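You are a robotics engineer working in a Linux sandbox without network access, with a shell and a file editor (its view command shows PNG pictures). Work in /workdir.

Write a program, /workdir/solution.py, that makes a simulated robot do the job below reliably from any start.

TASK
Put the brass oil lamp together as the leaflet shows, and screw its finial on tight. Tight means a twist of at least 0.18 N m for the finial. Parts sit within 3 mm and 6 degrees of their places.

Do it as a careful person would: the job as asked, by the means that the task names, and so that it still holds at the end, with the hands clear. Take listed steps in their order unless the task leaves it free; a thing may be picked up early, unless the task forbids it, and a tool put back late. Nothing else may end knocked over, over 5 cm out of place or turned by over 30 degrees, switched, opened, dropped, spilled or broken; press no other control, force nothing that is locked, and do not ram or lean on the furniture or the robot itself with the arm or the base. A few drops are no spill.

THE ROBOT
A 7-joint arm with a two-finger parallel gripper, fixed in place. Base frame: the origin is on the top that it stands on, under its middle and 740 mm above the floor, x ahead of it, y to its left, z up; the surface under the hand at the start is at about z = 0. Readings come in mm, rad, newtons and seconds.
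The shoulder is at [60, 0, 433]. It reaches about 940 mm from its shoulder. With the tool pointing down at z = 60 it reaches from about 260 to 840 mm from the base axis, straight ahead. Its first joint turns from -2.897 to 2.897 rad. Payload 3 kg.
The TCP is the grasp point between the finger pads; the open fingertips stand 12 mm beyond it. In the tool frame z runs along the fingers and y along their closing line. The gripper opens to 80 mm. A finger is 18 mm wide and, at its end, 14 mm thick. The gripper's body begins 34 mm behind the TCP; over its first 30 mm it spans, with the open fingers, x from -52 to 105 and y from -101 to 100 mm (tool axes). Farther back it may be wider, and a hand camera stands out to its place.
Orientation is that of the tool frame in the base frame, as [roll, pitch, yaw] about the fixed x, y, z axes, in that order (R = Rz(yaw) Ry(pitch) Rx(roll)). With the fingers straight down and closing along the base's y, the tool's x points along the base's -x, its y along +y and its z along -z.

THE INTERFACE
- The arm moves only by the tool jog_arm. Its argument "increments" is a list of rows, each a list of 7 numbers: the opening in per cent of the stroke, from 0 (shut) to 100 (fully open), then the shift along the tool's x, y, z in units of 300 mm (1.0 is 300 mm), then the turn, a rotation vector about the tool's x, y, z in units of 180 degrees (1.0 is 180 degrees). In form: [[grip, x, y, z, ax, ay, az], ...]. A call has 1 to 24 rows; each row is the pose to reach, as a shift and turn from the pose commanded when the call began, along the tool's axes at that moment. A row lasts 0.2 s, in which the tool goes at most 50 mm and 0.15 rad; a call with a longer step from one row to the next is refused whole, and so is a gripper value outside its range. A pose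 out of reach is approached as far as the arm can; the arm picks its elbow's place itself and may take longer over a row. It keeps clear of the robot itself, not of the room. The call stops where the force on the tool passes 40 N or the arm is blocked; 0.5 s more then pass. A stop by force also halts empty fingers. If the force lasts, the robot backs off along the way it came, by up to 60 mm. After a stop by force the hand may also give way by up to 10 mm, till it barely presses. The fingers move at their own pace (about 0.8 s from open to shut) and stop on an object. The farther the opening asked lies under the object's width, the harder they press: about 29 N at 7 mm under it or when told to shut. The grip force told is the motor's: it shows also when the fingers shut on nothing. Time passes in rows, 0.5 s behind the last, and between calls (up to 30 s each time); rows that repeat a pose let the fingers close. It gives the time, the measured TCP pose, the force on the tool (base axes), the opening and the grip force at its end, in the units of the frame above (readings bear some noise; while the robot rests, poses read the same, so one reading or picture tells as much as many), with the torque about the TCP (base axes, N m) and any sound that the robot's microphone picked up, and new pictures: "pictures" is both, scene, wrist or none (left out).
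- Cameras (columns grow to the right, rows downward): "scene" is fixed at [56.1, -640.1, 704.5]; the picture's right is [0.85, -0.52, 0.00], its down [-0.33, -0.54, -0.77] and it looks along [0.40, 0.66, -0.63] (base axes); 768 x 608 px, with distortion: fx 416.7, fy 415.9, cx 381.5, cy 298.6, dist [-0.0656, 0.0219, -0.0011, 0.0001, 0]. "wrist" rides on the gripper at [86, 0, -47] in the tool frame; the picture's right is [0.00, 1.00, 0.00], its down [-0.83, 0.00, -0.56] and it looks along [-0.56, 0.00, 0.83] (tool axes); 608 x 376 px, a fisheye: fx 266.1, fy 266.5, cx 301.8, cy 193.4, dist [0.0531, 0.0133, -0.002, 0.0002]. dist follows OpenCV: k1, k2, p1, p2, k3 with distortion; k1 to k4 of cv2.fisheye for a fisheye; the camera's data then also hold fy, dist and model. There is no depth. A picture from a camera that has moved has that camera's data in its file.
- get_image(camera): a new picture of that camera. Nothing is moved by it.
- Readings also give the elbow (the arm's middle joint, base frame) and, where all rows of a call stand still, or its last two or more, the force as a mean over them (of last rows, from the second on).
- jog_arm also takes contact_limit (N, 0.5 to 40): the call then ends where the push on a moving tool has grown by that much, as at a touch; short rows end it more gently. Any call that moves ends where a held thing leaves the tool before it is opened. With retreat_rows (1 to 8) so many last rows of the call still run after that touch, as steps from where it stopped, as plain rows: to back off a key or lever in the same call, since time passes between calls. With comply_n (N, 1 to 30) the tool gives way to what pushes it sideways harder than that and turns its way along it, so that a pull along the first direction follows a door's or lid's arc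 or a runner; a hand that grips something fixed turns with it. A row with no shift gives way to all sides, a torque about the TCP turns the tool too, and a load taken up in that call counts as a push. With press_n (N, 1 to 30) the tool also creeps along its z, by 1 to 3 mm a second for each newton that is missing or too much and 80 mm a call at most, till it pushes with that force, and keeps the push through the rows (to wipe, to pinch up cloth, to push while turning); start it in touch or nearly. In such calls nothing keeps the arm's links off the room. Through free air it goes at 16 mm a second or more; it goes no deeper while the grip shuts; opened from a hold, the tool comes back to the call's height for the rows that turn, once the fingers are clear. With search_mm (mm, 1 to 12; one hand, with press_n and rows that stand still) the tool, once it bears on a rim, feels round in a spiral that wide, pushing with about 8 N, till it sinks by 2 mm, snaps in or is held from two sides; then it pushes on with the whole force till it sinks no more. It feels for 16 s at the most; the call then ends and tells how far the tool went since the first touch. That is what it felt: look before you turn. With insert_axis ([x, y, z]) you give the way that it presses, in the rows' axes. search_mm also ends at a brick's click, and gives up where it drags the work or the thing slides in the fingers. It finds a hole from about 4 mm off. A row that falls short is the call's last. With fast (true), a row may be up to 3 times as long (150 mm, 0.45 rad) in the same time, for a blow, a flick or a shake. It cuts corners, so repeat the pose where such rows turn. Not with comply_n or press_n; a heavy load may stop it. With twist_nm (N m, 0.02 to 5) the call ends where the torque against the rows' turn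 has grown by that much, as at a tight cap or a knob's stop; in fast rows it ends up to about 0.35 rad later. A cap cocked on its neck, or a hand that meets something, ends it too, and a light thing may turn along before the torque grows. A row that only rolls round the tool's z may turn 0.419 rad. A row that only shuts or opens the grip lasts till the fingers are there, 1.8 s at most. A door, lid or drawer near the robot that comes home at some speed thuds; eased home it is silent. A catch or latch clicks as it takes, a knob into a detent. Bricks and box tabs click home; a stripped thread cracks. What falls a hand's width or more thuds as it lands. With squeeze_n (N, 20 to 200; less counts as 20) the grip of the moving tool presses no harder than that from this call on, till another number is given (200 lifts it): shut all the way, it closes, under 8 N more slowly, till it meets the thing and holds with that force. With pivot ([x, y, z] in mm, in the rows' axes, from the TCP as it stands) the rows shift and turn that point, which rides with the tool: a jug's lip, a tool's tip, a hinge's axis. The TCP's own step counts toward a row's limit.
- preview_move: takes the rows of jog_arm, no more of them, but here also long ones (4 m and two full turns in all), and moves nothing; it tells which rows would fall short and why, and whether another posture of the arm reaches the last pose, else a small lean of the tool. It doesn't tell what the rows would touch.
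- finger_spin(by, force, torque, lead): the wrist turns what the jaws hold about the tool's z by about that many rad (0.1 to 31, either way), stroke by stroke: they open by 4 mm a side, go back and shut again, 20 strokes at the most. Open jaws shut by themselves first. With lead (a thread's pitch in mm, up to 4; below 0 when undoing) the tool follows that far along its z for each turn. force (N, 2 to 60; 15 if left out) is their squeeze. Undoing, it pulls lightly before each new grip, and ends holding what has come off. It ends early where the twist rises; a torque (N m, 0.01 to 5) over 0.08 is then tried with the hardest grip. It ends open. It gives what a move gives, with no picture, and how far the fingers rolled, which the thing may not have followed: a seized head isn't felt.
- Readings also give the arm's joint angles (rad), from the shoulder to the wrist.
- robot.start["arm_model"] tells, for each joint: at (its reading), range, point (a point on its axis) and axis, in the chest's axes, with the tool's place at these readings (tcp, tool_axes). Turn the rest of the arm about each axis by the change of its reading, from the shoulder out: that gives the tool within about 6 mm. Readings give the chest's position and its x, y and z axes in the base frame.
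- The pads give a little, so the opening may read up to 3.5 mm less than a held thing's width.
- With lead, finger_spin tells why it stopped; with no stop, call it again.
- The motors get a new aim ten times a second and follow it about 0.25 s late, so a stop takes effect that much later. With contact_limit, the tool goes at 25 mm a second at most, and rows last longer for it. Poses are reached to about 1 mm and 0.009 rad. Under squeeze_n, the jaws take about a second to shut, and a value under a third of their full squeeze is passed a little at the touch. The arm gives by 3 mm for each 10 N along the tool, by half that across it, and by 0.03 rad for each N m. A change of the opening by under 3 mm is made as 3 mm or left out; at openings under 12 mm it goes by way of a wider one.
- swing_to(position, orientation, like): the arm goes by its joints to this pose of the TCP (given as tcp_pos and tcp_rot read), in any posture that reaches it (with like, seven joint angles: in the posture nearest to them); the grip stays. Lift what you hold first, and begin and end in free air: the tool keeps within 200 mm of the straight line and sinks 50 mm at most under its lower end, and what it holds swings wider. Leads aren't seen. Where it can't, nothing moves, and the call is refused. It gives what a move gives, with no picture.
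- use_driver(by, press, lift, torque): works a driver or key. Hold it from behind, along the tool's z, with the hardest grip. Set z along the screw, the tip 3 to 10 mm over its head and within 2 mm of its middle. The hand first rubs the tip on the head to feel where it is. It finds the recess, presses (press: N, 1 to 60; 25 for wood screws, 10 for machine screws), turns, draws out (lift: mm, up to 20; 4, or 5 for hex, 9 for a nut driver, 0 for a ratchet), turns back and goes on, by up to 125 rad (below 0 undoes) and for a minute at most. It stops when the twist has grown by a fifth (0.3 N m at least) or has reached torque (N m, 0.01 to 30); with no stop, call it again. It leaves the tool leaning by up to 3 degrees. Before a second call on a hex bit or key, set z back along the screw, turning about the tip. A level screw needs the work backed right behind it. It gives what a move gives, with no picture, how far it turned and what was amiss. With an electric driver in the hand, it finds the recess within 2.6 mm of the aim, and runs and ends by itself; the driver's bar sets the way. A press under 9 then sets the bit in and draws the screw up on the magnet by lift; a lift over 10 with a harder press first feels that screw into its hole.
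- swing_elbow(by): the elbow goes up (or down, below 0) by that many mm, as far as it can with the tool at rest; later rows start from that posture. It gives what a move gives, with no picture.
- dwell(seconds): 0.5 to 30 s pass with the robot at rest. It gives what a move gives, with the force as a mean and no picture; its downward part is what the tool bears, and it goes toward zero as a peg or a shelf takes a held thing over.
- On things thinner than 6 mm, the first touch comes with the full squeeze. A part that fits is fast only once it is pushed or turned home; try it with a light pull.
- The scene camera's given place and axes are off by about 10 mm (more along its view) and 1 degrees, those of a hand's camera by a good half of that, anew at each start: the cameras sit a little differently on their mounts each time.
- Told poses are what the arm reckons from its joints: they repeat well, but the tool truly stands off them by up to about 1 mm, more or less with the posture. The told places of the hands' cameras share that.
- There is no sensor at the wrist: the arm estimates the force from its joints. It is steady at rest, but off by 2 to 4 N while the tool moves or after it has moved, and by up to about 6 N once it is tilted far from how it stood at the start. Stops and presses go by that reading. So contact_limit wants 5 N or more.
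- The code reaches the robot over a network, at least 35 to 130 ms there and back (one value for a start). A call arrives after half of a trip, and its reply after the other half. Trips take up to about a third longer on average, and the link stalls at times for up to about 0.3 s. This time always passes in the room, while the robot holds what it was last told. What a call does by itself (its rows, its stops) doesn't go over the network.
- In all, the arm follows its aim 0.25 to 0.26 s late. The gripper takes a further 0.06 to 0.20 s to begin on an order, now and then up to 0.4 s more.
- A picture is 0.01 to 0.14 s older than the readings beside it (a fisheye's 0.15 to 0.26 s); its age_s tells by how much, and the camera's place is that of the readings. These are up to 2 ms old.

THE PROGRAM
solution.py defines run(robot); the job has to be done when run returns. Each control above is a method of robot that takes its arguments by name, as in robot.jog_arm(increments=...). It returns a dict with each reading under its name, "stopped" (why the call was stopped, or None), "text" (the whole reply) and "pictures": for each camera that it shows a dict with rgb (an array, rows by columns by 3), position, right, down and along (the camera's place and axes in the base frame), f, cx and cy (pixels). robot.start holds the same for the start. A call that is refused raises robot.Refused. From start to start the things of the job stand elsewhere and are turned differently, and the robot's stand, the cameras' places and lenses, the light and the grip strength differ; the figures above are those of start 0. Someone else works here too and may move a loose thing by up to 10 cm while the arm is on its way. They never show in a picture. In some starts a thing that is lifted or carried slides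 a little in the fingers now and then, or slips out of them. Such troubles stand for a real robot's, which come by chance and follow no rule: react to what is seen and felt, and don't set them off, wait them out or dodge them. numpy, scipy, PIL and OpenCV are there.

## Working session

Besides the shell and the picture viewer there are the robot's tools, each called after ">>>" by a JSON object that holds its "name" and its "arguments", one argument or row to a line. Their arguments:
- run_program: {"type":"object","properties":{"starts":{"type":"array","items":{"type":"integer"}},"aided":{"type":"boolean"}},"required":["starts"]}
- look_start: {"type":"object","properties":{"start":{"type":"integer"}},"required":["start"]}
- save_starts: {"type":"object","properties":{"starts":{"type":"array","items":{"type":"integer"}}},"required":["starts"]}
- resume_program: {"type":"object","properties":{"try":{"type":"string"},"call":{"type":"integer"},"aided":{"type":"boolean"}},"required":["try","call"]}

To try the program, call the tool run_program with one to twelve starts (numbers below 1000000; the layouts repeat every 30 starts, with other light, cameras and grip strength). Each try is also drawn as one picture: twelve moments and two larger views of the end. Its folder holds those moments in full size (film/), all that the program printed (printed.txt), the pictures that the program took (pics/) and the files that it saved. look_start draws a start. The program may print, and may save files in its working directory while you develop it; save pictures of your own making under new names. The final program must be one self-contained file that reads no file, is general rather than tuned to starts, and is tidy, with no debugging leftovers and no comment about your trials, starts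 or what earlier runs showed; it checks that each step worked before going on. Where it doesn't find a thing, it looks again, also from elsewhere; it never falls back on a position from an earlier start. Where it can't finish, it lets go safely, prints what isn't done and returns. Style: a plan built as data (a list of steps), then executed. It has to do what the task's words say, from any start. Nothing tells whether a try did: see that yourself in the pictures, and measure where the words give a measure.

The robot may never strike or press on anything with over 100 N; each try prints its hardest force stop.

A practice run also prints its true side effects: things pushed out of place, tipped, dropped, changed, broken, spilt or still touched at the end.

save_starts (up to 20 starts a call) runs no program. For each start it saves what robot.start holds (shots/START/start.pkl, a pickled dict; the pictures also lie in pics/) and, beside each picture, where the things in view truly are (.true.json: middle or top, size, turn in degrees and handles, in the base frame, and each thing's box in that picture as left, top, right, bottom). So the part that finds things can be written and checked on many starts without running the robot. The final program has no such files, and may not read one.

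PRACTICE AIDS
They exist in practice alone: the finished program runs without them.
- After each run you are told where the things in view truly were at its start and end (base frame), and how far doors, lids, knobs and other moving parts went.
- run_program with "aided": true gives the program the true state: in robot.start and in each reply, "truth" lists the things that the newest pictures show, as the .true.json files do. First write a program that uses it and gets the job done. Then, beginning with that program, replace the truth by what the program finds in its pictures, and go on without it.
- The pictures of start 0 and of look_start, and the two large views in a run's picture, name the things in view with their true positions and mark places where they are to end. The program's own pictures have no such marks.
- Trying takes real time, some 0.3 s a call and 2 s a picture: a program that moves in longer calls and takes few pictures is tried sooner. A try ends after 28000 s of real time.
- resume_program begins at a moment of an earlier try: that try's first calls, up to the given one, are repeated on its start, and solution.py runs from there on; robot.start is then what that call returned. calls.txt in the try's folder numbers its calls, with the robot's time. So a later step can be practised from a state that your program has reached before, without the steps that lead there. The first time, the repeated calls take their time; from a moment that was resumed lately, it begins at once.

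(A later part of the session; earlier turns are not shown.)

```bash
cd /workdir && cat src/d_see.py src/f_world.py
```

```text
# ---------------------------------------------------------------- reading pictures

TABLE_COLOUR = np.array([0.78, 1.0, 0.87])
EDGE_INSET = 0.2


def sample(image, pixels):
    """Values of a one-channel image between its pixels."""
    return ndimage.map_coordinates(image, [pixels[..., 1], pixels[..., 0]], order=1, mode="nearest")


def is_green(rgb):
    r, g, b = np.moveaxis(rgb, -1, 0)
    return (r < 0.92 * g) & (r > 0.6 * g) & (b > 0.72 * g) & (b < 1.05 * g) & (g > 12)


def circle(centre, axis, radius, count):
    u, v = square_to(axis)
    angles = np.linspace(0, 2 * np.pi, count, endpoint=False)[:, None]
    return centre + radius * (np.cos(angles) * u + np.sin(angles) * v)


def thinned(points, count):
    return points[::len(points) // count + 1]


class Blob(NamedTuple):
    """A brass patch: points on its outline, and which of them border on the table."""
    edge: np.ndarray
    on_table: np.ndarray


class View:
    """A picture, sorted by colour, and the camera that took it."""

    def __init__(self, picture, tool=None, opening=0.0):
        self.tool, self.opening = tool, opening
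        self.camera = Pose(np.array(picture["position"], float),
                           np.column_stack([picture[axis] for axis in ("right", "down", "along")]))
        self.focus = np.array([picture["f"], picture["fy"]])
        self.centre = np.array([picture["cx"], picture["cy"]])
        self.fisheye, self.dist = picture["model"] == "fisheye", picture["dist"]
        self.rgb = picture["rgb"]
        self.size = np.array(self.rgb.shape[1::-1])

        rgb = cv2.GaussianBlur(self.rgb.astype(np.float32), (0, 0), 0.7)
        glare = np.minimum(rgb[..., 0], rgb[..., 1]) > 225
        smooth = cv2.GaussianBlur(rgb, (0, 0), 1.0)
        green = is_green(smooth)
        if green.mean() > 0.03:
            table = np.median(smooth[green], axis=0)
            gain = (TABLE_COLOUR * table[1] / table).astype(np.float32)
            rgb, smooth = rgb * gain, smooth * gain
        r, g, b = np.moveaxis(rgb, -1, 0)
        yellow = r - 0.9 * b
        purity = yellow / (r + g + b + 12)
        brass = (((purity > 0.16) | (yellow > 60)) & (g > 0.4 * r) & (r > 0.72 * g)
                 & (b < 0.68 * g + 0.2 * (g - 150).clip(0)))
        brass = ndimage.binary_opening(brass, np.ones((2, 2)))
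        glare &= ndimage.binary_dilation(brass, iterations=8)
        self.brass = brass | glare
        self.green = is_green(smooth)
        self.light = r + g
        self.paper = ~self.green & (smooth.min(axis=2) > 1.15 * np.median(g[green] if green.any() else g))
        self.blobs = self.trace([np.where(glare, 0.25, purity), np.where(glare, 120, yellow)])

    def mount_at(self, mount):
        self.camera = Pose(self.tool.p + self.tool.R @ mount.p, self.tool.R @ mount.R)

    def project(self, points):
        x, y, z = np.moveaxis((points - self.camera.p) @ self.camera.R, -1, 0)
        k = self.dist
        if self.fisheye:
            radius = np.hypot(x, y) + 1e-9
            angle = np.minimum(np.arctan2(radius, z), 1.8)
            scale = angle * np.polyval([*k[3::-1], 1], angle ** 2) / radius
        else:
            depth = np.maximum(z, 0.5 * np.hypot(x, y)) + 1e-9
            scale = np.polyval([k[1], k[0], 1], (x * x + y * y) / depth ** 2) / depth
        return np.stack([x * scale, y * scale], axis=-1) * self.focus + self.centre

    def on_level(self, pixels, height):
        """Where the rays through these pixels meet a level plane."""
        flat = (pixels - self.centre) / self.focus
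        bent = np.linalg.norm(flat, axis=-1, keepdims=True) + 1e-9
        plain = bent
        for _ in range(6):
            plain = bent / np.polyval([*(self.dist[3::-1] if self.fisheye else self.dist[1::-1]), 1], plain ** 2)
        angle = plain if self.fisheye else np.arctan(plain)
        rays = np.concatenate([flat / bent * np.sin(angle), np.cos(angle)], axis=-1) @ self.camera.R.T
        return self.camera.p + rays * (self.camera.p[2] - height) / np.maximum(-rays[..., 2:], 1e-3)

    def distance_to(self, point):
        return np.linalg.norm(point - self.camera.p)

    def lookup(self, image, pixels):
        """An image's values at the nearest pixels; 0 outside it."""
        column, row = np.moveaxis(np.clip(pixels.round().astype(int), 0, self.size - 1), -1, 0)
        return image[row, column] * np.all((pixels >= 0) & (pixels < self.size), axis=-1)

    def cover(self, shapes, margin=0):
        """The pixels covered by convex shapes, each given by points in the room."""
        mask = np.zeros(self.size[::-1], np.uint8)
        for points in shapes:
            cv2.fillConvexPoly(mask, cv2.convexHull((16 * self.project(points)).astype(np.int32)), 1, shift=4)
        return cv2.dilate(mask, cv2.getStructuringElement(cv2.MORPH_ELLIPSE, (2 * margin + 1,) * 2)) > 0

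    def silhouette(self, bodies, margin=0):
        return self.cover([piece for body in bodies for piece in body.slices()], margin)

    def unhidden(self, bodies=()):
        """The pixels that are taken up neither by the lens's rim, nor the hand, nor these bodies."""
        half = self.opening / 2
        boxes = [box_points((-21, 21), (y, y + 26), (-40, -35)) for y in range(-104, 104, 26)]
        for side in ([1, 1, 1, 1], [1, -1, 1, 1]):
            boxes += [box_points((-10, 10), (half - 1, half + 15), (-8, 13.5)) * side,
                      box_points((-11, 11), (half + 2, half + 28), (-35, -8)) * side]
        mask = np.zeros(self.size[::-1], np.uint8)
        cv2.circle(mask, tuple(int(v) for v in self.centre), 300, 1, -1)
        cv2.rectangle(mask, (0, 0), tuple(int(v) for v in self.size - 1), 0, 6)
        hand = self.cover(placed(box, self.tool.R, self.tool.p)[:, :3] for box in boxes)
        return (mask > 0) & ~hand & ~self.silhouette(bodies, 3)

    def trace(self, images):
        """The brass patches, their borders moved to where each image is halfway between in and out."""
        blobs, steps = [], np.linspace(-2.4, 2.4, 25)
        for contour in cv2.findContours(self.brass.astype(np.uint8), cv2.RETR_EXTERNAL, cv2.CHAIN_APPROX_NONE)[0]:
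            if cv2.contourArea(contour) < 25:
                continue
            edge = contour[:, 0].astype(float)
            tangent = ndimage.gaussian_filter1d(edge, 2.0, axis=0, order=1, mode="wrap")
            outward = unit(np.c_[-tangent[:, 1], tangent[:, 0]] + 1e-9)
            for image in images:
                values = sample(image, edge[:, None] + steps[:, None] * outward[:, None])
                inner, outer = values[:, 1:5].mean(axis=1, keepdims=True), values[:, -3:].mean(axis=1, keepdims=True)
                share = np.clip((values - outer) / np.maximum(inner - outer, 1e-3), 0, 1)
                share[:, :3] = 1
                edge = edge + (0.2 * share.sum(axis=1, keepdims=True) - 2.5) * outward
            on_table = self.lookup(self.green, edge + 3.5 * outward) | self.lookup(self.green, edge + 6 * outward)
            blobs.append(Blob(edge + EDGE_INSET * outward, on_table))
        return blobs

    def round_spot(self, centre, axis, radius, reach, least=0.15):
        """The pixel at the middle of a small round face or hole, or None if none scores at least this well.

        It is looked for up to reach (mm) from centre, in the plane square to the axis.
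        """
        step = 0.2
        line = np.arange(-reach - 2 * radius, reach + 2 * radius, step)
        u, v = square_to(axis)
        plane = centre + line[None, :, None] * u + line[:, None, None] * v
        patch = cv2.remap(np.sqrt(self.rgb.astype(np.float32)), self.project(plane).astype(np.float32), None,
                          cv2.INTER_CUBIC)
        dv, du = np.gradient(cv2.GaussianBlur(patch, (0, 0), 1.0), step, axis=(0, 1))
        grain = np.sum((du + 1j * dv) ** 2, axis=2)
        grain /= np.abs(grain) + 4 * np.sqrt(np.abs(grain)) + 1
        span = np.arange(-int(1.8 * radius / step), int(1.8 * radius / step) + 1) * step
        offsets = span[None, :] + 1j * span[:, None]
        band = np.exp(-0.5 * ((np.abs(offsets) - radius) / 0.45) ** 2)
        ring = band / band.sum() * np.exp(2j * np.angle(offsets))
        score = cv2.filter2D(grain.real, -1, ring.real) + cv2.filter2D(grain.imag, -1, ring.imag)
        best = np.argmax(np.where(np.hypot(*np.meshgrid(line, line)) <= reach, score, 0))
        if score.flat[best] < least:
            return None
        patches = ndimage.label(score > 0.8 * score.flat[best])[0]
        weights = (patches == patches.flat[best]) * (score - 0.8 * score.flat[best])
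        return self.project(np.tensordot(weights / weights.sum(), plane, 2))


def outline_distance(view, body, pixels):
    """How far (in pixels) each pixel lies outside the body's outline in a view; below 0 is inside."""
    rings = view.project(body.rings(40))
    distance = np.full(len(pixels), np.inf)
    for pair in zip(rings, rings[1:]):
        points = np.vstack(pair)
        hull = points[cv2.convexHull(points.astype(np.float32), returnPoints=False)[:, 0]]
        sides = np.diff(hull, axis=0, append=hull[:1])
        normals = sides[:, ::-1] * [1, -1] / (np.hypot(*sides.T)[:, None] + 1e-12)
        distance = np.minimum(distance, (pixels @ normals.T - np.sum(normals * hull, axis=1)).max(axis=1))
    return distance


def settle(misfit, count, rounds=8):
    """The few numbers that bring misfit(numbers) to 0, with little heed for outliers."""
    numbers = np.zeros(count)
    for k in range(rounds):
        errors = misfit(numbers)
        slopes = np.column_stack([(misfit(numbers + 0.05 * e) - errors) / 0.05 for e in np.eye(count)])
        weighted = slopes.T / (1 + (errors / max(1.0, 6 * 0.5 ** k)) ** 2)
        step = -np.linalg.solve(weighted @ slopes + 0.05 * np.eye(count), weighted @ errors)
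        numbers += np.clip(step, -8, 8)
        if k >= 2 and np.abs(step).max() < 0.05:
            break
    return numbers


class Fit(NamedTuple):
    """A body laid over a brass patch; a cost below 0 speaks for it."""
    body: Body
    cost: float


def fit_rest(view, edge, rest, scale_doubt):
    """The place and turn in which a part, resting in this way, best explains an outline.

    scale_doubt is the share by which things may look too large or too small in the view.
    """
    turning = 0.1 < rest.lean < 3.0
    pixels_per_mm = view.focus[0] / view.distance_to(view.on_level(edge.mean(axis=0), rest.height))
    tolerance = 0.8 + scale_doubt * rest.part.radius * pixels_per_mm

    def middle_of(pixels):
        return view.on_level((pixels.min(axis=0) + pixels.max(axis=0)) / 2, rest.height)[:2]

    def guess(azimuth):
        seen = middle_of(edge)
        place = 2 * seen - middle_of(view.project(rest.at(*seen, azimuth).points()))
        return np.abs(outline_distance(view, rest.at(*place, azimuth), edge)).mean(), *place, azimuth

    def fitted(start):
        def body(numbers):
            return rest.at(*(start[:2] + numbers[:2]), start[2] + numbers[2] / 20 if turning else 0.0)

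        found = body(settle(lambda numbers: outline_distance(view, body(numbers), edge), 3 if turning else 2))
        misfit = np.log1p((outline_distance(view, found, edge) / tolerance) ** 2).mean()
        return Fit(found, min(misfit + bore_doubt(view, found) + rest.doubt - 1.5, 1.0))

    guesses = np.array(sorted(map(guess, np.arange(12) * np.pi / 6 if turning else [0.0])))
    if guesses[0, 0] > tolerance + 0.7 + 2.5 * pixels_per_mm:
        return Fit(rest.at(*guesses[0, 1:]), 1.0)
    return min(map(fitted, guesses[:3, 1:]), key=lambda fit: fit.cost)


def bore_doubt(view, body):
    """From 0, if the bore shows dark on the face that looks at the camera, to 0.8 if it does not."""
    facing = unit(view.camera.p - body.middle) @ body.axis
    if abs(facing) < 0.45 or body.part is FOOT or (body.part is FINIAL and facing > 0):
        return 0.5
    mouth = body.top if facing > 0 else body.base
    inside, around = (sample(view.light, view.project(circle(mouth, body.axis, r, 12))).mean() for r in (1.8, 6.0))
    return 0.8 * min(inside / around, 1.0)


def edge_near(view, body, unhidden, within):
    """The points between brass and table that lie within some pixels of a body's outline."""
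    edge = np.vstack([np.zeros((0, 2))] + [blob.edge[blob.on_table] for blob in view.blobs])
    edge = edge[view.lookup(unhidden & view.silhouette([body], within + 1), edge)]
    return thinned(edge[np.abs(outline_distance(view, body, edge)) < within], 90)


ON_TABLE = (3, 3, 0, 0, 0, 3)
IN_HAND = (3, 1, 3, 0, 0, 0)
ASKEW = (3, 1, 3, 0.5, 1.5, 0)


def fit_close(view, unhidden, body, slack):
    """A body, refined by its outline and bore in a close view; None if the view does not bear it out.

    slack tells how freely six numbers may change: its shifts across and along the fingers' closing line
    and up, its leans about the first two of these, and the pixels by which its outline looks inset.
    """
    bore = None
    if body.part is not FINIAL and unit(view.camera.p - body.top) @ body.axis > 0.6:
        bore = view.round_spot(body.top, body.axis, BORE - 0.1, 8, 0.22)
    slack, numbers = np.array(slack) + 1e-3, np.zeros(6)
    closing = view.tool.R[:, 1]
    ways = np.array([np.cross(closing, UP), closing, UP])

    def moved(by):
        axis = unit(body.axis + np.cross(by[3:5] @ ways[:2], body.axis) / 40)
        return Body(body.part, body.middle + by[:3] @ ways - axis * body.part.height / 2, axis)

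    def misfit(change):
        by = numbers + slack * change
        found = moved(by)
        aside = [] if bore is None else np.tile(view.project(found.top) - bore, 16)
        return np.r_[outline_distance(view, found, edge) + by[5], aside, np.tile(by / slack, 2)]

    for within in (20, 6, 3):
        edge = edge_near(view, moved(numbers), unhidden, within)
        numbers = numbers + slack * settle(misfit, 6)
    errors = misfit(np.zeros(6))[:len(edge)]
    return moved(numbers) if np.sum(np.abs(errors) < 1.2) > max(20, 0.6 * len(edge)) else None


def bare_share(view, body, unhidden):
    """The share of a body's place in which the view shows the bare table; 0 if the place is hidden."""
    if view.distance_to(body.middle) > 700:
        return 0.0
    place = view.silhouette([body])
    seen = place & unhidden
    return view.green[seen].mean() if seen.sum() > max(30, 0.25 * place.sum()) else 0.0


# ---------------------------------------------------------------- knowing the table

class Sighting:
    """The outline of one thing in one view."""

    def __init__(self, view, edge, scale_doubt):
        self.view, self.edge, self.scale_doubt, self.fits = view, thinned(edge, 60), scale_doubt, {}

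    def fit(self, rest):
        if rest not in self.fits:
            self.fits[rest] = fit_rest(self.view, self.edge, rest, self.scale_doubt)
        return self.fits[rest]


class Thing:
    """Something of brass on the table, known by its sightings."""

    def __init__(self):
        self.sightings, self.body, self.rest = [], None, None

    def cost(self, rest):
        return sum(sighting.fit(rest).cost for sighting in self.sightings[-7:])

    def take_as(self, rest):
        self.rest = rest
        self.body = self.sightings[-1].fit(rest).body


class World:
    """What the wrist camera has shown: its own mount, the loose parts, the lamp and the leaflet."""

    def __init__(self, picture, tool):
        camera = View(picture).camera
        self.mount = self.told_mount = Pose(tool.R.T @ (camera.p - tool.p), tool.R.T @ camera.R)
        self.views, self.things, self.named, self.walls = [], [], {}, []
        self.rests = {part: part.rests[:1] for part in [FOOT] + STACK} | {FINIAL: FINIAL.rests}
        self.lamp, self.stacked = None, []
        self.scale_doubt, self.caution = 0.05, 1.0

    def view(self, picture, tool, opening):
        view = View(picture, tool, opening)
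        view.mount_at(self.mount)
        return view

    def lamp_bodies(self):
        if self.lamp is None:
            return []
        return [Body(ROD, self.lamp)] + [Body(p, self.lamp + seat_of(p) * UP) for p in [FOOT] + self.stacked]

    def bodies(self, without=None):
        """All that is known to stand on the table, but for one part (FOOT: the whole lamp)."""
        loose = [thing.body for thing in self.things if thing is not self.named.get(without)]
        return loose + ([] if without is FOOT else self.lamp_bodies())

    def obstacles(self, without=None):
        """What the robot keeps off, but for one part; the margins round the stand and the brass go by the caution."""
        loose = [thing.body for thing in self.things if thing is not self.named.get(without)]
        posts = [post for body in loose for post in body.posts(3.0)]
        if without is not FOOT and self.lamp is not None:
            posts += [Post(self.lamp[:2], 45, 22, 3.0), Post(self.lamp[:2], 5, ROD.height, 10.0)]
            posts += [post for body in self.lamp_bodies()[1:] for post in body.posts(6.0)]
        return [TABLE] + self.walls + [o._replace(margin=o.margin * self.caution) for o in STAND + posts]

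    def is_free(self, spot):
        """Whether there is bare table round a spot, with room for the hand over it."""
        if room_left(np.array([[*spot[:2], 30, 50], [*spot[:2], 100, 110]]), self.obstacles()[1:]) < 0:
            return False
        ring = np.vstack([circle(spot, UP, radius, 12) for radius in (30, 70)])
        return np.any([view.lookup(view.green, view.project(ring)) for view in self.views], axis=0).all()

    def take_in(self, view, held=None):
        """Notes the things that a view shows whole, and forgets those in whose place it shows the table."""
        in_hand = [] if held is None else [held.carried_by(view.tool)]
        if self.lamp is not None:
            self.follow_lamp(view, view.unhidden(self.bodies(FOOT) + in_hand))
        unhidden = view.unhidden(self.lamp_bodies() + in_hand)
        self.things = [thing for thing in self.things if bare_share(view, thing.body, unhidden) < 0.6]
        rests = [rest for rests in self.rests.values() for rest in rests]
        for blob in view.blobs:
            if blob.on_table.mean() > 0.7 and view.lookup(unhidden, blob.edge).mean() > 0.85:
                self.note(Sighting(view, blob.edge[blob.on_table], self.scale_doubt), rests)
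        self.name_things()

    def note(self, sighting, rests):
        """Adds a sighting to the thing at its place, if one of these rests explains it."""
        view = sighting.view
        place = view.on_level(sighting.edge.mean(axis=0), 10)
        if not rests or view.distance_to(place) > min(700, 2.2 * view.camera.p[2]):
            return
        rest = min(rests, key=lambda rest: sighting.fit(rest).cost)
        body, cost = sighting.fit(rest)
        if cost < 0:
            thing = next((t for t in self.things if np.linalg.norm(t.body.middle - body.middle) < 22), None)
            if thing is None:
                self.things.append(thing := Thing())
            thing.sightings.append(sighting)
            thing.take_as(rest)

    def refine(self, view, body):
        """A body on the table as a close view shows it; None if the view is too flat or does not bear it out."""
        if unit(view.camera.p - body.middle)[2] < 0.45:
            return None
        return fit_close(view, view.unhidden(self.bodies(body.part)), body, ON_TABLE)

    def expect_anyhow(self, part):
        """From now on the part may be on the table in any of its rests."""
        self.rests[part] = part.rests

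    def remove(self, part):
        """The part is no longer on the table."""
        self.things = [thing for thing in self.things if thing is not self.named.get(part)]
        self.named.pop(part, None)
        self.rests.pop(part, None)

    def follow_lamp(self, view, unhidden):
        """Finds the lamp anew if the view shows the table in a part of its place."""
        if bare_share(view, Body(FOOT, self.lamp), unhidden) < 0.08:
            return
        line = np.arange(-120, 121, 3.0)
        places = self.lamp + np.stack([*np.meshgrid(line, line), np.zeros((len(line),) * 2)], axis=-1).reshape(-1, 1, 3)
        inner, outer = (view.project(places + circle(z * UP, UP, r, 24)) for z, r in ((5, 56), (0, 65)))
        green, brass = view.green & unhidden, view.brass & unhidden
        scores = np.mean(view.lookup(brass, inner) - 2.0 * view.lookup(green, inner) + view.lookup(green, outer), 1)
        best = places[scores > scores.max() - 0.03, 0].mean(axis=0)
        if scores.max() > 0.9 and np.linalg.norm(best - self.lamp) > 5:
            self.lamp = best

    def height_error(self, view, part):
        """How far over its seat a view from the side shows the part on the rod; None if it does not."""
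        unhidden = view.unhidden([body for body in self.bodies() if body.part not in (ROD, part)])
        evidence = np.where(view.brass, 1.0, np.where(view.green, -1.0, -0.5)) * unhidden
        seated = Body(part, self.lamp + seat_of(part) * UP)
        errors = np.r_[np.arange(-6, 12, 0.5), np.arange(12, ROD.height - seat_of(part), 2.0)]
        shapes = (view.silhouette([seated.shifted(error * UP)]) & unhidden for error in errors)
        scores, areas = np.array([(evidence[shape].sum(), shape.sum()) for shape in shapes]).T
        best = np.argmax(scores)
        return errors[best] if scores[best] > max(40, 0.5 * areas[best]) else None

    def name_things(self):
        """Shares out the parts among the things, so that all sightings are best explained."""
        parts = list(self.rests)
        best = [[min(self.rests[part], key=thing.cost) for part in parts] for thing in self.things]
        costs = np.array([[thing.cost(rest) for rest in rests] for thing, rests in zip(self.things, best)])
        self.named = {}
        for row, column in zip(*linear_sum_assignment(np.minimum(costs, 0).reshape(len(best), len(parts)))):
            if costs[row, column] < 0:
                self.things[row].take_as(best[row][column])
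                self.named[parts[column]] = self.things[row]

    def calibrate(self, tips=()):
        """Finds the camera's mount with which the views agree best on where things are; gives their spread (pixels).

        tips: (view, pixel) where the rod's tip was seen.
        """
        things = list(self.named.values())
        marks = [(s.view, k, thing.rest.height, s.view.project(s.fit(thing.rest).body.middle))
                 for k, thing in enumerate(things) for s in thing.sightings if s.fit(thing.rest).cost < 0]
        marks += [(view, things.index(self.named[FOOT]), ROD.height, pixel) for view, pixel in tips] * 2

        def mount(numbers):
            return Pose(self.told_mount.p + numbers[:3], self.told_mount.R @ spin(numbers[3:6] / 500))

        def misfit(numbers):
            places = numbers[6:].reshape(-1, 2)
            for view in self.views:
                view.mount_at(mount(numbers))
            errors = [view.project(np.r_[places[k], height]) - pixel for view, k, height, pixel in marks]
            return np.r_[np.ravel(errors), numbers[:6] / 15]

        guess = np.r_[np.zeros(6), np.ravel([thing.body.middle[:2] for thing in things])]
        for scale in (3.0, 0.4):
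            result = least_squares(misfit, guess, loss="soft_l1", f_scale=scale, max_nfev=40)
            guess = result.x
        self.mount = mount(result.x)
        self.things, spread = [], np.median(np.abs(misfit(result.x)))
        for view in self.views:
            self.take_in(view)
        return spread

    def find_leaflet(self, bearing):
        """Finds the leaflet by its paper against the table; tells whether it is there."""
        inside = [(a, t) for a in np.linspace(-198, 198, 9) for t in (12, 60, 150)]
        inside += [(a, t) for a in (-198, 198) for t in (30, 90, 120)]
        outside = [(a, -12) for a in np.linspace(-198, 198, 17)]
        outside += [(a, t) for a in (-222, 222) for t in range(0, 121, 20)]
        across, along = np.array(inside + outside).T
        signs = np.r_[np.ones(len(inside)), -np.ones(len(outside))]
        behind, height = np.where(along > 0, 0.451, 1.0) * along, 0.892 * along.clip(0)
        maps = [cv2.GaussianBlur((v.paper * 1.0 - v.green) * v.unhidden(), (0, 0), 4) for v in self.views]

        def scores(places):
            x, y, facing = places.T[..., None]
            c, s = np.cos(facing), np.sin(facing)
            points = np.stack([x - behind * c - across * s, y - behind * s + across * c, height + 0 * x], axis=-1)
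            return np.mean([v.lookup(m, v.project(points)) for v, m in zip(self.views, maps)], axis=0) @ signs

        places = np.array([(*(SHOULDER + r * heading(b))[:2], b + np.pi + turn) for r in range(340, 800, 25)
                           for b in bearing + np.arange(-1.3, 1.3, 0.06) for turn in np.arange(-1.2, 1.21, 0.12)])
        steps = np.stack(np.meshgrid(*[np.linspace(-1, 1, 5)] * 3), axis=-1).reshape(-1, 3) * [24, 24, 0.12]
        for scale in (1, 0.5, 0.25, 0.12, 0):
            leaders = places[np.argsort(-scores(places))[:8]]
            places = (leaders[:, None] + scale * steps).reshape(-1, 3)
        if scores(leaders)[0] > 0.2 * len(signs):
            self.walls = [leaflet_block(*leaders[0]), *wall_blocks(*self.table_edge(*leaders[0]))]
        return bool(self.walls)

    def table_edge(self, x, y, facing):
        """A point on the table's edge behind the leaflet, and the way that the wall there faces."""
        masks = [(view, view.green * 1.0, view.unhidden()) for view in self.views]

        def score(line):
            ahead = heading(line[2])
            points = np.r_[line[:2], 0] + np.linspace(-600, 600, 61)[:, None] * np.cross(UP, ahead)
            total = 0.0
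            for view, green, unhidden in masks:
                pixels = view.project(points + np.array([4, 12, -4, -12])[:, None, None] * ahead)
                total += [1, 1, -1, -1] @ view.lookup(green, pixels) @ view.lookup(unhidden, pixels).all(axis=0)
            return total

        lines = [(*([x, y, 0] - distance * heading(facing))[:2], facing + turn)
                 for distance in range(195, 300, 5) for turn in sorted(np.linspace(-0.15, 0.15, 21), key=abs)]
        return max(lines, key=score)
```

```bash
cd /workdir && cat src/e_arm.py dev_tail.py; cat tr.sh; ls runs | tail -20
```

```text
# ---------------------------------------------------------------- moving the arm

TIGHT = 0.25  # N m; the finial needs 0.18, and the arm's reading of it is coarse
STROKE = 0.5  # rad


class Failure(Exception):
    """A step that did not work, with the reason."""


class OutOfReach(Failure):
    """A move for which no pose is in reach and clear."""


class GiveUp(Exception):
    """A state from which the job cannot go on."""


class Arm:
    """The robot, moved by poses in the base frame."""

    def __init__(self, robot):
        self.robot, self.reply = robot, robot.start
        self.opening = 80.0
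        self.calls_left = 1500

    @property
    def pose(self):
        return Pose(np.array(self.reply["tcp_pos"], float),
                    Rotation.from_euler("xyz", self.reply["tcp_rot"]).as_matrix())

    @property
    def joints(self):
        return np.array(self.reply["joint angles"], float)

    @property
    def gap(self):
        return self.reply["finger_gap"]

    def call(self, control, **arguments):
        self.calls_left -= 1
        if self.calls_left == 0:
            raise GiveUp("the job takes too many moves")
        try:
            self.reply = getattr(self.robot, control)(**arguments)
        except self.robot.Refused as refusal:
            raise OutOfReach(f"{control} was refused: {refusal}") from refusal
        return self.reply

    def rows(self, poses):
        here = self.pose
        return [[float(v) for v in (self.opening / 0.8, *(here.R.T @ (to.p - here.p) / 300),
                                    *(rotvec(here.R.T @ to.R) / np.pi))] for to in poses]

    def follow(self, poses, **options):
        """Runs through the poses; tells whether it got to the last."""
        for first in range(0, len(poses), 23):
            batch = poses[first:first + 23]
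            self.call("jog_arm", increments=self.rows(batch + batch[-1:]), pictures="none", **options)
            if self.reply["stopped"] or not self.pose.is_like(batch[-1], 4.0, 0.04):
                return False
        return True

    def line(self, goal, step=35.0, **options):
        return self.follow(self.pose.between(goal, step, step / 300), **options)

    def reaches(self, poses):
        """Asks the robot whether it can run through these poses from where it is."""
        try:
            return "would fall short" not in self.robot.preview_move(increments=self.rows(poses))["text"]
        except self.robot.Refused:
            return False

    def set_opening(self, opening, **options):
        self.opening = float(np.clip(opening, 0, 80))
        self.follow([self.pose], **options)

    def swing(self, q, halvings=2):
        """Goes by the joints to a posture, in shorter stages if the robot asks for it; tells whether it got there."""
        goal = tool_pose(q)
        try:
            self.call("swing_to", position=goal.p.tolist(), like=[float(v) for v in q],
                      orientation=Rotation.from_matrix(goal.R).as_euler("xyz").tolist())
        except OutOfReach:
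            if halvings == 0:
                raise
            return self.swing((self.joints + q) / 2, halvings - 1) and self.swing(q, halvings - 1)
        return not self.reply["stopped"] and self.pose.is_like(goal, 8.0, 0.06)

    def feel_for_hole(self):
        """Presses lightly downward and feels round in a spiral, till what is held sinks."""
        self.call("jog_arm", increments=self.rows([self.pose] * 3), pictures="none",
                  press_n=5, search_mm=4, insert_axis=(-self.pose.R[2]).tolist())

    def turn_in(self, angle, opening):
        """Spins what is between the fingers down its thread and lets it go; tells whether the twist got tight."""
        stopped = self.call("finger_spin", by=angle, lead=1.0, force=15, torque=TIGHT)["stopped"]
        self.set_opening(opening)
        if stopped and "twist" not in stopped and "too hard" not in stopped:
            raise Failure(f"the spinning was cut short: {stopped}")
        return bool(stopped)

    def wrench(self, place, opening, **options):
        """One short stroke with a grip that slips before the thread could strip; tells whether it was stopped."""
        upright = Pose(place, hand_down(np.arctan2(self.pose.R[1, 0], self.pose.R[0, 0])))
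        self.line(upright.rolled(np.clip(self.joints[6] - STROKE, -2.6, 0.6) - self.joints[6]))
        self.set_opening(0, squeeze_n=34)
        stopped, gap = not self.line(self.pose.rolled(STROKE), **options), self.gap
        self.set_opening(opening)
        if gap < opening / 2:
            raise Failure("the fingers lost their hold in a tightening stroke")
        return stopped

    def picture(self):
        self.call("jog_arm", increments=self.rows([self.pose]), pictures="wrist")
        return self.reply["pictures"]["wrist"]


# ---------------------------------------------------------------- planning the moves

TABLE = Block(UP[None], np.zeros(1), 1.0)


def hand_spheres(opening, held=None):
    return np.vstack([HAND, finger_points(opening)] + ([] if held is None else [held.spheres()]))


def clearance(q, hand, obstacles):
    """The room left round the hand and the arm in one posture."""
    pose = tool_pose(q)
    return room_left(np.vstack([placed(hand, pose.R, pose.p), arm_spheres(q)]), obstacles)


class Station(NamedTuple):
    """Poses to be run through in straight lines, and the posture for the first."""
    poses: list
    q: np.ndarray
    cost: float


def is_clear(poses, hand, obstacles, least=0.0):
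    """Whether the hand has room on straight lines through the poses."""
    path = poses[:1] + [p for a, b in zip(poses, poses[1:]) for p in a.between(b, 30, 0.3)]
    return all(room_left(placed(hand, p.R, p.p), obstacles) >= least for p in path[::-1])


def runs_through(poses, obstacles):
    """The ways, as lists of postures, in which the arm can run through the poses."""
    for last in postures(poses[-1]):
        run = [last]
        for pose in poses[-2::-1]:
            run.insert(0, None if run[0] is None else solve_joints(pose, run[0]))
        if run[0] is not None and all(room_left(arm_spheres(q), obstacles) >= 0 for q in run):
            yield run


def stations(options, hand, obstacles, near):
    """The best few of the (poses, cost) options that are in reach and clear, each with another last pose."""
    found = []
    for poses, cost in sorted(options, key=lambda option: option[1]):
        if len(found) >= 10 and found[9].cost <= cost:
            break
        if any(station.poses[-1] is poses[-1] for station in found) or not is_clear(poses, hand, obstacles):
            continue
        for run in islice(runs_through(poses, obstacles), 1):
            effort = max(map(strain, run)) + 0.03 * run[-1][4] ** 2 + 0.005 * (run[0][6] - near[6]) ** 2
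            insort(found, Station(poses, run[0], cost + effort), key=lambda station: station.cost)
    return found


def raised(q, height):
    """A posture like q with the tool at this height at least, and at an easy reach."""
    pose = tool_pose(q)
    if pose.p[2] >= height:
        return q
    wrist = (pose.p - TOOL_LENGTH * pose.R[:, 2] - SHOULDER) * [1, 1, 0]
    reach = np.linalg.norm(wrist)
    outward = np.clip(np.clip(reach, 400, 620) - reach, pose.p[2] - height, height - pose.p[2])
    return solve_joints(pose.at_height(height).shifted(unit(wrist) * outward), q)


def joint_line(a, b):
    """Closely spaced postures from one to another."""
    return np.linspace(a, b, int(np.ceil(np.max(np.abs(b - a) * [2, 2, 2, 2, 1, 1, 0.6]) / 0.08)) + 1)


def stages(a, b, room):
    """Postures that lead on to b in swings that the robot takes.

    It strays from the line between two postures, the more the longer that is: with little room(q), stages are short.
    """
    shares = np.linspace(0, 1, 9)
    line = a + shares[:, None] * (b - a)
    places = np.array([tool_pose(q).p for q in line])
    bend = np.linalg.norm(places - np.linspace(places[0], places[-1], len(line)), axis=1).max()
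    strays = 280 * shares * (1 - shares) * np.max(np.abs(b - a) * [1, 1, 1, 1, 0.5, 0.5, 0.1])
    if (bend < 140 and places[:, 2].min() > places[[0, -1], 2].min() - 30
            and all(stray < 10 or stray < 10 + room(q) for q, stray in zip(line, strays))):
        return [] if np.array_equal(a, b) else [b]
    return stages(a, (a + b) / 2, room) + stages((a + b) / 2, b, room)


def detour(start, goal, is_free):
    """Postures from one to another with free lines between them, found by growing a tree from either end."""
    def furthest(a, b):
        return [a, *takewhile(is_free, joint_line(a, b)[1:])][-1]

    chance = np.random.default_rng()
    trees = [[[start]], [[goal]]]
    for _ in range(1000):
        aim = np.clip(chance.normal(start + chance.random() * (goal - start), 0.5), JOINT_LOW + 0.1, JOINT_HIGH - 0.1)
        for tree in trees:
            branch = min(tree, key=lambda branch: np.linalg.norm(branch[-1] - aim))
            aim = furthest(branch[-1], aim)
            tree.append(branch + [aim])
        if np.allclose(trees[0][-1][-1], aim):
            path = trees[0][-1] + trees[1][-1][-2::-1]
            path, short = path if path[0] is start else path[::-1], [start]
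            while len(path) > 1:
                path = path[next((k for k in range(len(path) - 1, 1, -1)
                                  if np.allclose(furthest(path[0], path[k]), path[k])), 1):]
                short.append(path[0])
            return short
        trees.reverse()
    raise OutOfReach("no clear way leads there")


def route(start, goal, hand, obstacles):
    """Postures that lead from one to another: straight, over the top, or else by a detour that does not stray far."""
    least = min(0.0, clearance(start, hand, obstacles), clearance(goal, hand, obstacles)) - 1
    right, left = sorted(bearing_of(tool_pose(q).p) for q in (start, goal))

    def room(q):
        return clearance(q, hand, obstacles) - least

    def is_free(q):
        p, R = tool_pose(q)
        return R[2, 2] < -0.2 and p[2] < 560 and right - 0.35 < bearing_of(p) < left + 0.35 and room(q) > 0

    for heights in [(0, 0), (130, 130), (0, 280), (280, 0), (280, 280), (350, 350), (440, 440)]:
        path = [start, raised(start, heights[0]), raised(goal, heights[1]), goal]
        if all(q is not None for q in path) and all(is_free(q) for leg in pairwise(path) for q in joint_line(*leg)):
            break
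    else:
        path = detour(start, goal, is_free)
    return [q for leg in pairwise(path) for q in stages(*leg, room)]


# ================= dev
import pickle, time, sys, traceback
np.set_printoptions(suppress=True, linewidth=200, precision=1)
LOG=[];M=[];T0=time.time();JOB=[None];TR={}
TN={'bell piece':BELL,'vase piece':VASE,'disc piece':DISC,'spool piece':SPOOL,'large oil dish':LARGE_DISH,'ball piece':BALL,'small oil dish':SMALL_DISH,'cone piece':CONE,'finial':FINIAL,'lamp foot':FOOT}
OUT=open('trace.txt','w')
def say(*x):
    r=JOB[0].arm.reply;print('%6.1f'%r['time'],*x,file=OUT,flush=True)
def _stack(): return '>'.join(f.name for f in traceback.extract_stack()[:-2] if hasattr(Job,f.name) and f.name not in('look',))
_call=Arm.call
def call(s,control,**k):
    if time.time()-T0>4500: raise SystemExit('wall time')
    try: r=_call(s,control,**k)
    except Failure as e: say('  ! refused',e);raise
    if 'moment' in r: M.append((r['moment'][2],round(r['finger_force'])))
    for t in r.get('truth') or []:
        if t['name'] in TN: TR[TN[t['name']]]=t
    if r.get('pictures'):
        j=JOB[0];tag=_stack();LOG.append((tag,r,dict(held=None if j.held is None else (j.held.part.name,j.held.base,j.held.axis),lamp=j.world.lamp,mount=tuple(j.world.mount),stacked=[p.name for p in j.world.stacked])));say('  pic',len(LOG)-1,tag,'tcp',np.array(r['tcp_pos']),'gap',r['finger_gap'])
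    if r['stopped'] or r.get('heard') or control=='finger_spin': say('  !',control,_stack(),'tcp',np.array(r['tcp_pos']),'gap',r['finger_gap'],'F',r['contact_force'],(r['stopped'] or '')[:110],r.get('heard') or '',r.get('fingers rolled',''))
    if control in('jog_arm','swing_to','finger_spin') and JOB[0] and JOB[0].world.walls:
        c=room_left(arm_spheres(s.joints),JOB[0].world.obstacles())
        if c<-3: say('  ! arm room %.0f'%c,_stack(),s.joints)
    return r
Arm.call=call
def err(b):
    t=TR.get(b.part);return '' if t is None else 'err %s tilt %s'%(b.middle-t['centre'],t['tilt'])
_fc=fit_close
def fit_close(view,unhidden,body,slack):
    c=_fc(view,unhidden,body,slack)
    if c is None: say('    close',body.part.name,False)
    else: say('    close',body.part.name,'moved',c.middle-body.middle,'lean %.0f'%np.degrees(np.arccos(min(1,c.axis@body.axis))),err(c))
    return c
_he=World.height_error
def he(s,view,part):
    e=_he(s,view,part);say('    height',part.name,e,TR.get(part,{}).get('centre'));return e
World.height_error=he
def wrapm(name,after=None):
    f=getattr(Job,name)
    def g(s,*a,**k):
        try: r=f(s,*a,**k)
        except (Failure,GiveUp) as e: say('  X',name,type(e).__name__,e);raise
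        if after: say(name,*after(s,r,*a))
        return r
    setattr(Job,name,g)
wrapm('take',lambda s,r,p,g,w:(p.name,g.__name__,s.held is not None,'q',s.arm.joints,'tilt %.2f'%np.arcsin(s.arm.pose.R[2,0]),'gap',s.arm.gap,'N',s.arm.reply['finger_force']))
wrapm('sight',lambda s,r:('lamp',s.world.lamp,(s.world.lamp-TR[FOOT]['centre'])[:2] if TR else '','q',s.arm.joints))
wrapm('enter',lambda s,r:(s.held.carried_by(s.arm.pose).base-s.world.lamp,))
wrapm('sits_at',lambda s,r,p,*a:(p.name,r,'real %.0f'%(time.time()-T0),'q',s.arm.joints))
wrapm('put_down',lambda s,r:([(p.name,t.body.middle,t.body.axis) for p,t in s.world.named.items() if len(s.world.rests[p])>1],))
wrapm('search',lambda s,r,*a:([p.name for p in s.world.named],));wrapm('visit');wrapm('check_hold');wrapm('travel')
_wc=World.calibrate
def wc(s,tips=()):
    r=_wc(s,tips);say('calibrate',s.mount.p-s.told_mount.p,'spread %.2f'%r,'tips',len(tips),'things',len(s.things),'named',len(s.named));return r
World.calibrate=wc
_wr=Arm.wrench
def wr(s,*a,**k):
    def yaw():
        if TR: s.picture()
        return (TR[FINIAL]['yaw'],TR[FOOT]['yaw']) if FINIAL in TR else ''
    y=yaw();M.clear();r=_wr(s,*a,**k);m=list(M);say('  wrench %s'%r,y,yaw(),m,'q7 %.1f'%s.joints[6]);return r
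Arm.wrench=wr
_sw=Arm.swing
def sw(s,q,*a):
    r=_sw(s,q,*a)
    if not r or np.abs(s.joints-q).max()>0.15: say('  ! swing off',r,q,s.joints)
    return r
Arm.swing=sw
_det=detour
def detour(*a):
    r=_det(*a);say('  ! detour',len(r));return r
_re=Arm.reaches
def rea(s,p):
    r=_re(s,p)
    if not r:
        try: t=s.robot.preview_move(increments=s.rows(p))['text']
        except Exception as e: t=str(e)
        say('  ! preview',_stack(),s.joints,t[:300].replace(chr(10),' '))
    return r
Arm.reaches=rea
_init=Job.__init__
def init(s,robot): _init(s,robot);JOB[0]=s
Job.__init__=init
_run=run
def run(robot):
    try: _run(robot)
    finally: pickle.dump(LOG,open('log.pkl','wb'))
# usage: tr.sh run  -> compact trace
grep -v "  pic " /workdir/runs/$1/trace.txt | awk '!/    close/ || /False/ || /lean [1-9]/' | cut -c1-${2:-190}
035_start230
035_start231
035_start232
035_start233
037_start229
038_start229
039_start229
040_start229
041_start122
041_start227
041_start229
041_start234
041_start235
041_start236
041_start237
041_start238
041_start239
041_start242
041_start257
041_start259
```

```bash
cd /workdir && sh tr.sh 041_start238 210 | head -120; cat runs/041_start238/printed.txt
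```

```text
  13.3 calibrate [-12.    3.3   1.9] spread 0.12 tips 0 things 9 named 9
  37.8 calibrate [-6.5  3.4 15.5] spread 0.17 tips 0 things 10 named 10
  37.8 calibrate [-6.   2.9 15.3] spread 0.16 tips 3 things 10 named 10
  37.8 search ['small dish', 'vase', 'spool', 'finial', 'ball', 'cone', 'large dish', 'bell', 'disc']
  90.2 take bell threading_grips True q [-0.1  0.5  0.3  2.4  0.1  0.9  0.3] tilt 0.72 gap 39.4 N 40.8
  96.9     close bell moved [-0.1 -0.   0.6] lean 2 err [0.1 0.2 0.2] tilt 0
  96.9 sight lamp [452.  219.3   0. ] [0.  0.3] q [0.4 0.5 0.1 1.8 0.  1.5 0.1]
 104.1 enter [ -0.2  -0.3 199.7]
 120.8     height bell -0.5 [452.0, 219.0, 41.0]
 120.8 sits_at bell True real 386 q [-0.3  0.6  0.5  2.4  0.2  0.4 -2.1]
 148.4     close vase False
 151.1   ! jog_arm thread>fetch>take>leave>move tcp [619.  279.2 106.5] gap 4.3 F [-1.7, -0.6, 0.6] stopped in row 11: the held thing left the tool; the commanded pose is now the measured one  
 152.7   X check_hold Failure the vase slipped out of the fingers
 152.7   X take Failure the vase slipped out of the fingers
 160.2     height vase None [557.0, 246.0, 16.0]
 160.2 sits_at vase False real 447 q [-0.2  0.5  0.4  2.2  0.1  0.6 -2.4]
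 180.2 take vase moving_grips True q [ 0.2  0.9  0.2  1.4  0.   1.3 -2.8] tilt -0.53 gap 35.6 N 41.0
 199.9 put_down [('finial', array([469.5, 119.6,  13.5]), array([0.9, 0.5, 0. ])), ('vase', array([323.3, 380.9,  15. ]), array([0., 0., 1.]))]
 213.0     close vase False
 215.9 take vase threading_grips True q [ 1.2  0.9 -0.1  1.6 -0.1  1.4 -0.2] tilt 0.72 gap 35.6 N 41.2
 219.2     close vase moved [-0.1  1.2 -4.8] lean 21 err [-0.1  1.7 -5.1] tilt 0
 219.2 sight lamp [451.9 219.1   0. ] [-0.1  0.1] q [ 0.6  0.5 -0.1  1.8 -0.1  1.5 -0.1]
 219.2   X enter Failure the vase sits askew in the fingers
 219.2 sits_at vase False real 555 q [ 0.6  0.5 -0.1  1.8 -0.1  1.5 -0.1]
 235.2 put_down [('finial', array([469.4, 120. ,  13.5]), array([0.9, 0.5, 0. ])), ('vase', array([302.1, 234.6,  15. ]), array([0., 0., 1.]))]
 250.4     close vase False
 253.4 take vase threading_grips True q [ 1.6  0.6 -0.4  2.3 -0.2  0.9 -0.4] tilt 0.72 gap 35.3 N 40.9
 256.4     close vase moved [ 1.5 -0.9 -0.6] lean 19 err [ 1.3 -0.1 -0.4] tilt 0
 263.2 sight lamp [451.9 219.1   0. ] [-0.1  0.1] q [0.4 0.5 0.  1.8 0.2 1.6 0.2]
 263.2   X enter Failure the vase sits askew in the fingers
 263.2 sits_at vase False real 637 q [0.4 0.5 0.  1.8 0.2 1.6 0.2]
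 274.3   ! jog_arm thread>fetch>put_down>move tcp [301.1 322.3  17.6] gap 35.0 F [-0.7, 0.0, 2.4] stopped in row 7: the force on the tool changed by as much as was asked; the commanded pose now lies on the ro  
 277.6 put_down [('finial', array([469.5, 119.4,  13.5]), array([0.9, 0.5, 0. ])), ('vase', array([297.3, 320.7,  15. ]), array([0., 0., 1.]))]
 294.9     close vase False
 298.1 take vase threading_grips True q [ 1.8  0.7 -0.5  2.2 -0.2  0.9 -0.6] tilt 0.72 gap 35.0 N 41.2
 309.5     close vase moved [-0.8 -0.6 -2.2] lean 19 err [-1.  -1.6 -2.3] tilt 0
 313.9 sight lamp [452.1 218.9   0. ] [ 0.1 -0.1] q [-0.8  0.4  1.   2.4  0.6  0.9  0.8]
 313.9   X enter Failure the vase sits askew in the fingers
 313.9 sits_at vase False real 729 q [-0.8  0.4  1.   2.4  0.6  0.9  0.8]
 326.9   ! jog_arm thread>fetch>put_down>move tcp [337.4 369.   17.5] gap 35.0 F [-0.4, 0.3, -0.5] stopped in row 10: the force on the tool changed by as much as was asked; the commanded pose now lies on the r 
 330.4 put_down [('finial', array([469.4, 119.1,  13.5]), array([0.9, 0.5, 0. ])), ('vase', array([332.5, 369.4,  15. ]), array([0., 0., 1.]))]
 348.1     close vase False
 350.3   ! jog_arm thread>fetch>take>leave>move tcp [279.9 388.1  79. ] gap 0.0 F [-0.4, 1.4, -0.3] stopped in row 8: the held thing left the tool; the commanded pose is now the measured one  
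 351.9   X check_hold Failure the vase slipped out of the fingers
 351.9   X take Failure the vase slipped out of the fingers
 363.0     height vase None [294.0, 384.0, 15.0]
 368.6     height vase None [294.0, 384.0, 15.0]
 376.9     height vase None [294.0, 384.0, 15.0]
 376.9 sits_at vase False real 829 q [ 0.6  0.6 -0.   1.9 -0.1  0.9 -3.2]
 383.6 search ['small dish', 'spool', 'finial', 'ball', 'cone', 'large dish', 'disc', 'vase']
 402.0 take vase threading_grips True q [0.8 0.9 0.1 1.6 0.  1.3 0.2] tilt 0.72 gap 35.3 N 40.6
 406.7     close vase moved [ 0.  -0.5 -2.1] lean 4 err [-0.1  0.4  0.1] tilt 2
 406.7 sight lamp [451.9 218.8   0. ] [-0.1 -0.2] q [ 1.9  0.4 -1.1  2.4 -0.5  0.8 -0.9]
 414.4 enter [  0.1  -0.1 200.1]
 434.2     height vase -2.0 [452.0, 219.0, 65.0]
 434.2 sits_at vase True real 915 q [ 0.4  0.6  0.3  2.1 -0.5  0.9 -3.4]
 458.3 take disc threading_grips True q [ 0.3  0.5  0.   2.6 -0.   0.9  0. ] tilt 0.85 gap 44.6 N 40.9
 463.7     close disc moved [-0.3 -0.2  1.5] lean 3 err [-0.4 -0.3  1.8] tilt 5
 463.7 sight lamp [452.  219.1   0. ] [-0.   0.1] q [ 0.5  0.5  0.   1.8 -0.   1.6 -0. ]
 470.8 enter [ -0.7   0.4 199.8]
 487.5     height disc 2.5 [452.0, 219.0, 86.0]
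 487.5 sits_at disc True real 991 q [-0.4  0.4  0.5  2.4  0.2  0.5 -2.2]
 508.0 take spool threading_grips True q [-0.3  0.6  0.6  2.2 -1.   1.2 -0.2] tilt 0.72 gap 22.9 N 41.2
 515.2 sight lamp [452.  219.1   0. ] [-0.   0.1] q [ 0.6  0.5 -0.1  1.8 -0.1  1.5 -0.1]
 522.1 enter [  0.1   0.4 200.3]
 538.7     height spool 0.5 [452.0, 219.0, 104.0]
 538.7 sits_at spool True real 1066 q [-0.1  0.4  0.4  2.2  0.2  0.7 -2.4]
 560.2 take large dish threading_grips True q [-0.   0.5 -0.1  2.3 -0.1  1.  -0.1] tilt 0.72 gap 21.4 N 40.6
 565.7     close large dish moved [ 0.5  0.2 -0.6] lean 1 err [ 0.   0.1 -0.4] tilt 17
 565.7 sight lamp [452.2 219.    0. ] [0.2 0. ] q [ 0.5  0.4 -0.   2.  -0.   1.2 -0. ]
 573.6 enter [ -0.6  -0.7 199.4]
 577.9   ! jog_arm thread>move tcp [452.4 218.8 144. ] gap 21.4 F [-2.8, -0.5, -1.3] stopped in row 18: the force on the tool changed by as much as was asked; the commanded pose now lies on the r  
 589.5     height large dish 1.5 [452.0, 218.0, 129.0]
 589.5 sits_at large dish True real 1137 q [-0.1  0.4  0.3  2.3  0.2  0.8 -2.4]
 613.6 take ball threading_grips True q [ 1.5  0.9 -0.6  1.9 -0.2  0.8 -0.9] tilt 0.72 gap 28.8 N 40.5
 617.6 sight lamp [452.1 219.    0. ] [ 0.1 -0. ] q [ 0.9  0.5 -0.2  1.9 -0.2  1.4 -0.3]
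 624.5 enter [  0.1   0.2 199.8]
 638.1     height ball 1.0 [452.0, 219.0, 152.0]
 638.1 sits_at ball True real 1194 q [-0.1  0.3  0.4  2.3  0.2  0.8 -2.4]
 662.7   ! jog_arm thread>fetch>take>leave>move tcp [687.6 309.9  92.5] gap 0.0 F [-3.3, 0.7, -1.3] stopped in row 8: the held thing left the tool; the commanded pose is now the measured one  
 664.1   X check_hold Failure the small dish slipped out of the fingers
 664.1   X take Failure the small dish slipped out of the fingers
 673.1     height small dish None [712.0, 329.0, 11.0]
 677.1     height small dish None [712.0, 329.0, 11.0]
 680.8     height small dish None [712.0, 329.0, 11.0]
 680.8 sits_at small dish False real 1242 q [ 0.6  0.4 -0.   1.9 -0.   1.1 -3.2]
 702.4 search ['finial', 'cone', 'small dish']
 726.8   ! jog_arm thread>fetch>take>leave>move tcp [703.6 284.5  77.9] gap 0.0 F [-1.1, 2.3, -1.6] stopped in row 7: the held thing left the tool; the commanded pose is now the measured one  
 728.2   X check_hold Failure the small dish slipped out of the fingers
 728.2   X take Failure the small dish slipped out of the fingers
 738.2     height small dish None [706.0, 297.0, 11.0]
 738.2 sits_at small dish False real 1303 q [-0.6  0.   0.8  2.6  0.6  0.6 -2.1]
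 764.9 take small dish threading_grips True q [ 1.   1.3 -0.5  1.  -0.2  1.2 -1.1] tilt 0.72 gap 21.1 N 40.3
 769.3     close small dish moved [ 0.1  0.3 -1. ] lean 2 err [ 0.2 -0.2 -0.9] tilt 6
 769.3 sight lamp [452. 219.   0.] [-0. -0.] q [ 1.   0.4 -0.4  2.  -0.2  1.3 -0.5]
 776.4 enter [  0.2   0.2 199.9]
 790.2     height small dish -2.0 [452.0, 219.0, 173.0]
 790.2 sits_at small dish True real 1365 q [ 2.   0.7 -1.2  2.3  0.4  0.9  1.9]
 791.8   ! detour 3
 813.3 take cone threading_grips True q [-0.7  0.6  0.5  2.3  0.2  0.9  0.5] tilt 0.72 gap 29.1 N 41.5
 818.8 sight lamp [452.2 219.1   0. ] [0.2 0.1] q [0.3 0.5 0.2 1.9 0.1 1.5 0.2]
 825.5 enter [ -0.1  -0.  200.2]
 836.2     height cone 0.5 [452.0, 219.0, 190.0]
 836.2 sits_at cone True real 1423 q [-0.2  0.2  0.4  2.2  0.2  0.9 -2.4]
 858.4 take finial moving_grips True q [ 1.2  0.5 -0.8  2.7  2.5  0.5 -2.4] tilt -0.52 gap 26.4 N 40.7
 875.0   ! jog_arm start_thread>fetch>stand_up>put_down>move tcp [379.9 412.1  17.1] gap 26.4 F [-1.6, 3.2, -0.1] stopped in row 10: the force on the tool changed by as much as was asked; the commanded pose now
 878.7 put_down [('finial', array([370.1, 409. ,  13.5]), array([-0.9,  0.5,  0. ]))]
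 893.5     close finial False
 896.4 take finial moving_grips True q [ 0.9  0.8  0.4  2.  -1.3  1.3 -0.3] tilt 0.90 gap 26.4 N 41.0
 912.0 put_down []
 917.8 search ['finial']
 933.2 take finial threading_grips True q [ 0.9  0.5  0.   2.3 -0.   0.4  0.1] tilt 0.00 gap 26.4 N 40.9
 936.0     close finial moved [-0.4 -0.1 -0. ] lean 3 err [-0.4 -0.1 -0.1] tilt 0
 936.0 sight lamp [452.3 219.9   0. ] [0.3 0.9] q [ 0.5  0.2  0.   2.3 -0.   0.6 -0. ]
 946.7   ! jog_arm start_thread>enter tcp [452.  218.8 219.5] gap 26.4 F [-2.4, 0.1, 0.9] stopped in row 3: it sank and bears again, or is held from two sides; the commanded pose is now the measured o  
 946.7 enter [  0.8  -0.6 201.2]
 975.2   ! finger_spin start_thread tcp [452.  218.9 218.5] gap 41.5 F [-0.7, 0.5, -1.9]   6.004
 983.3     height finial 7.0 [452.0, 219.0, 223.0]
 983.3 sits_at finial True real 1662 q [-0.1  0.2  0.3  2.2  0.3  1.  -2.4]
 988.1   ! swing off True [ 0.5  0.   0.   2.6 -0.   0.6 -2.5] [ 0.3  0.   0.2  2.6 -0.   0.6 -2.5]
put the vase on the rod: the vase slipped out of the fingers
put the vase on the rod: the vase sits askew in the fingers
put the vase on the rod: the vase sits askew in the fingers
put the vase on the rod: the vase sits askew in the fingers
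put the vase on the rod: the vase slipped out of the fingers
put the small dish on the rod: the small dish slipped out of the fingers
put the small dish on the rod: the small dish slipped out of the fingers
The lamp is put together and its finial is tight.
```

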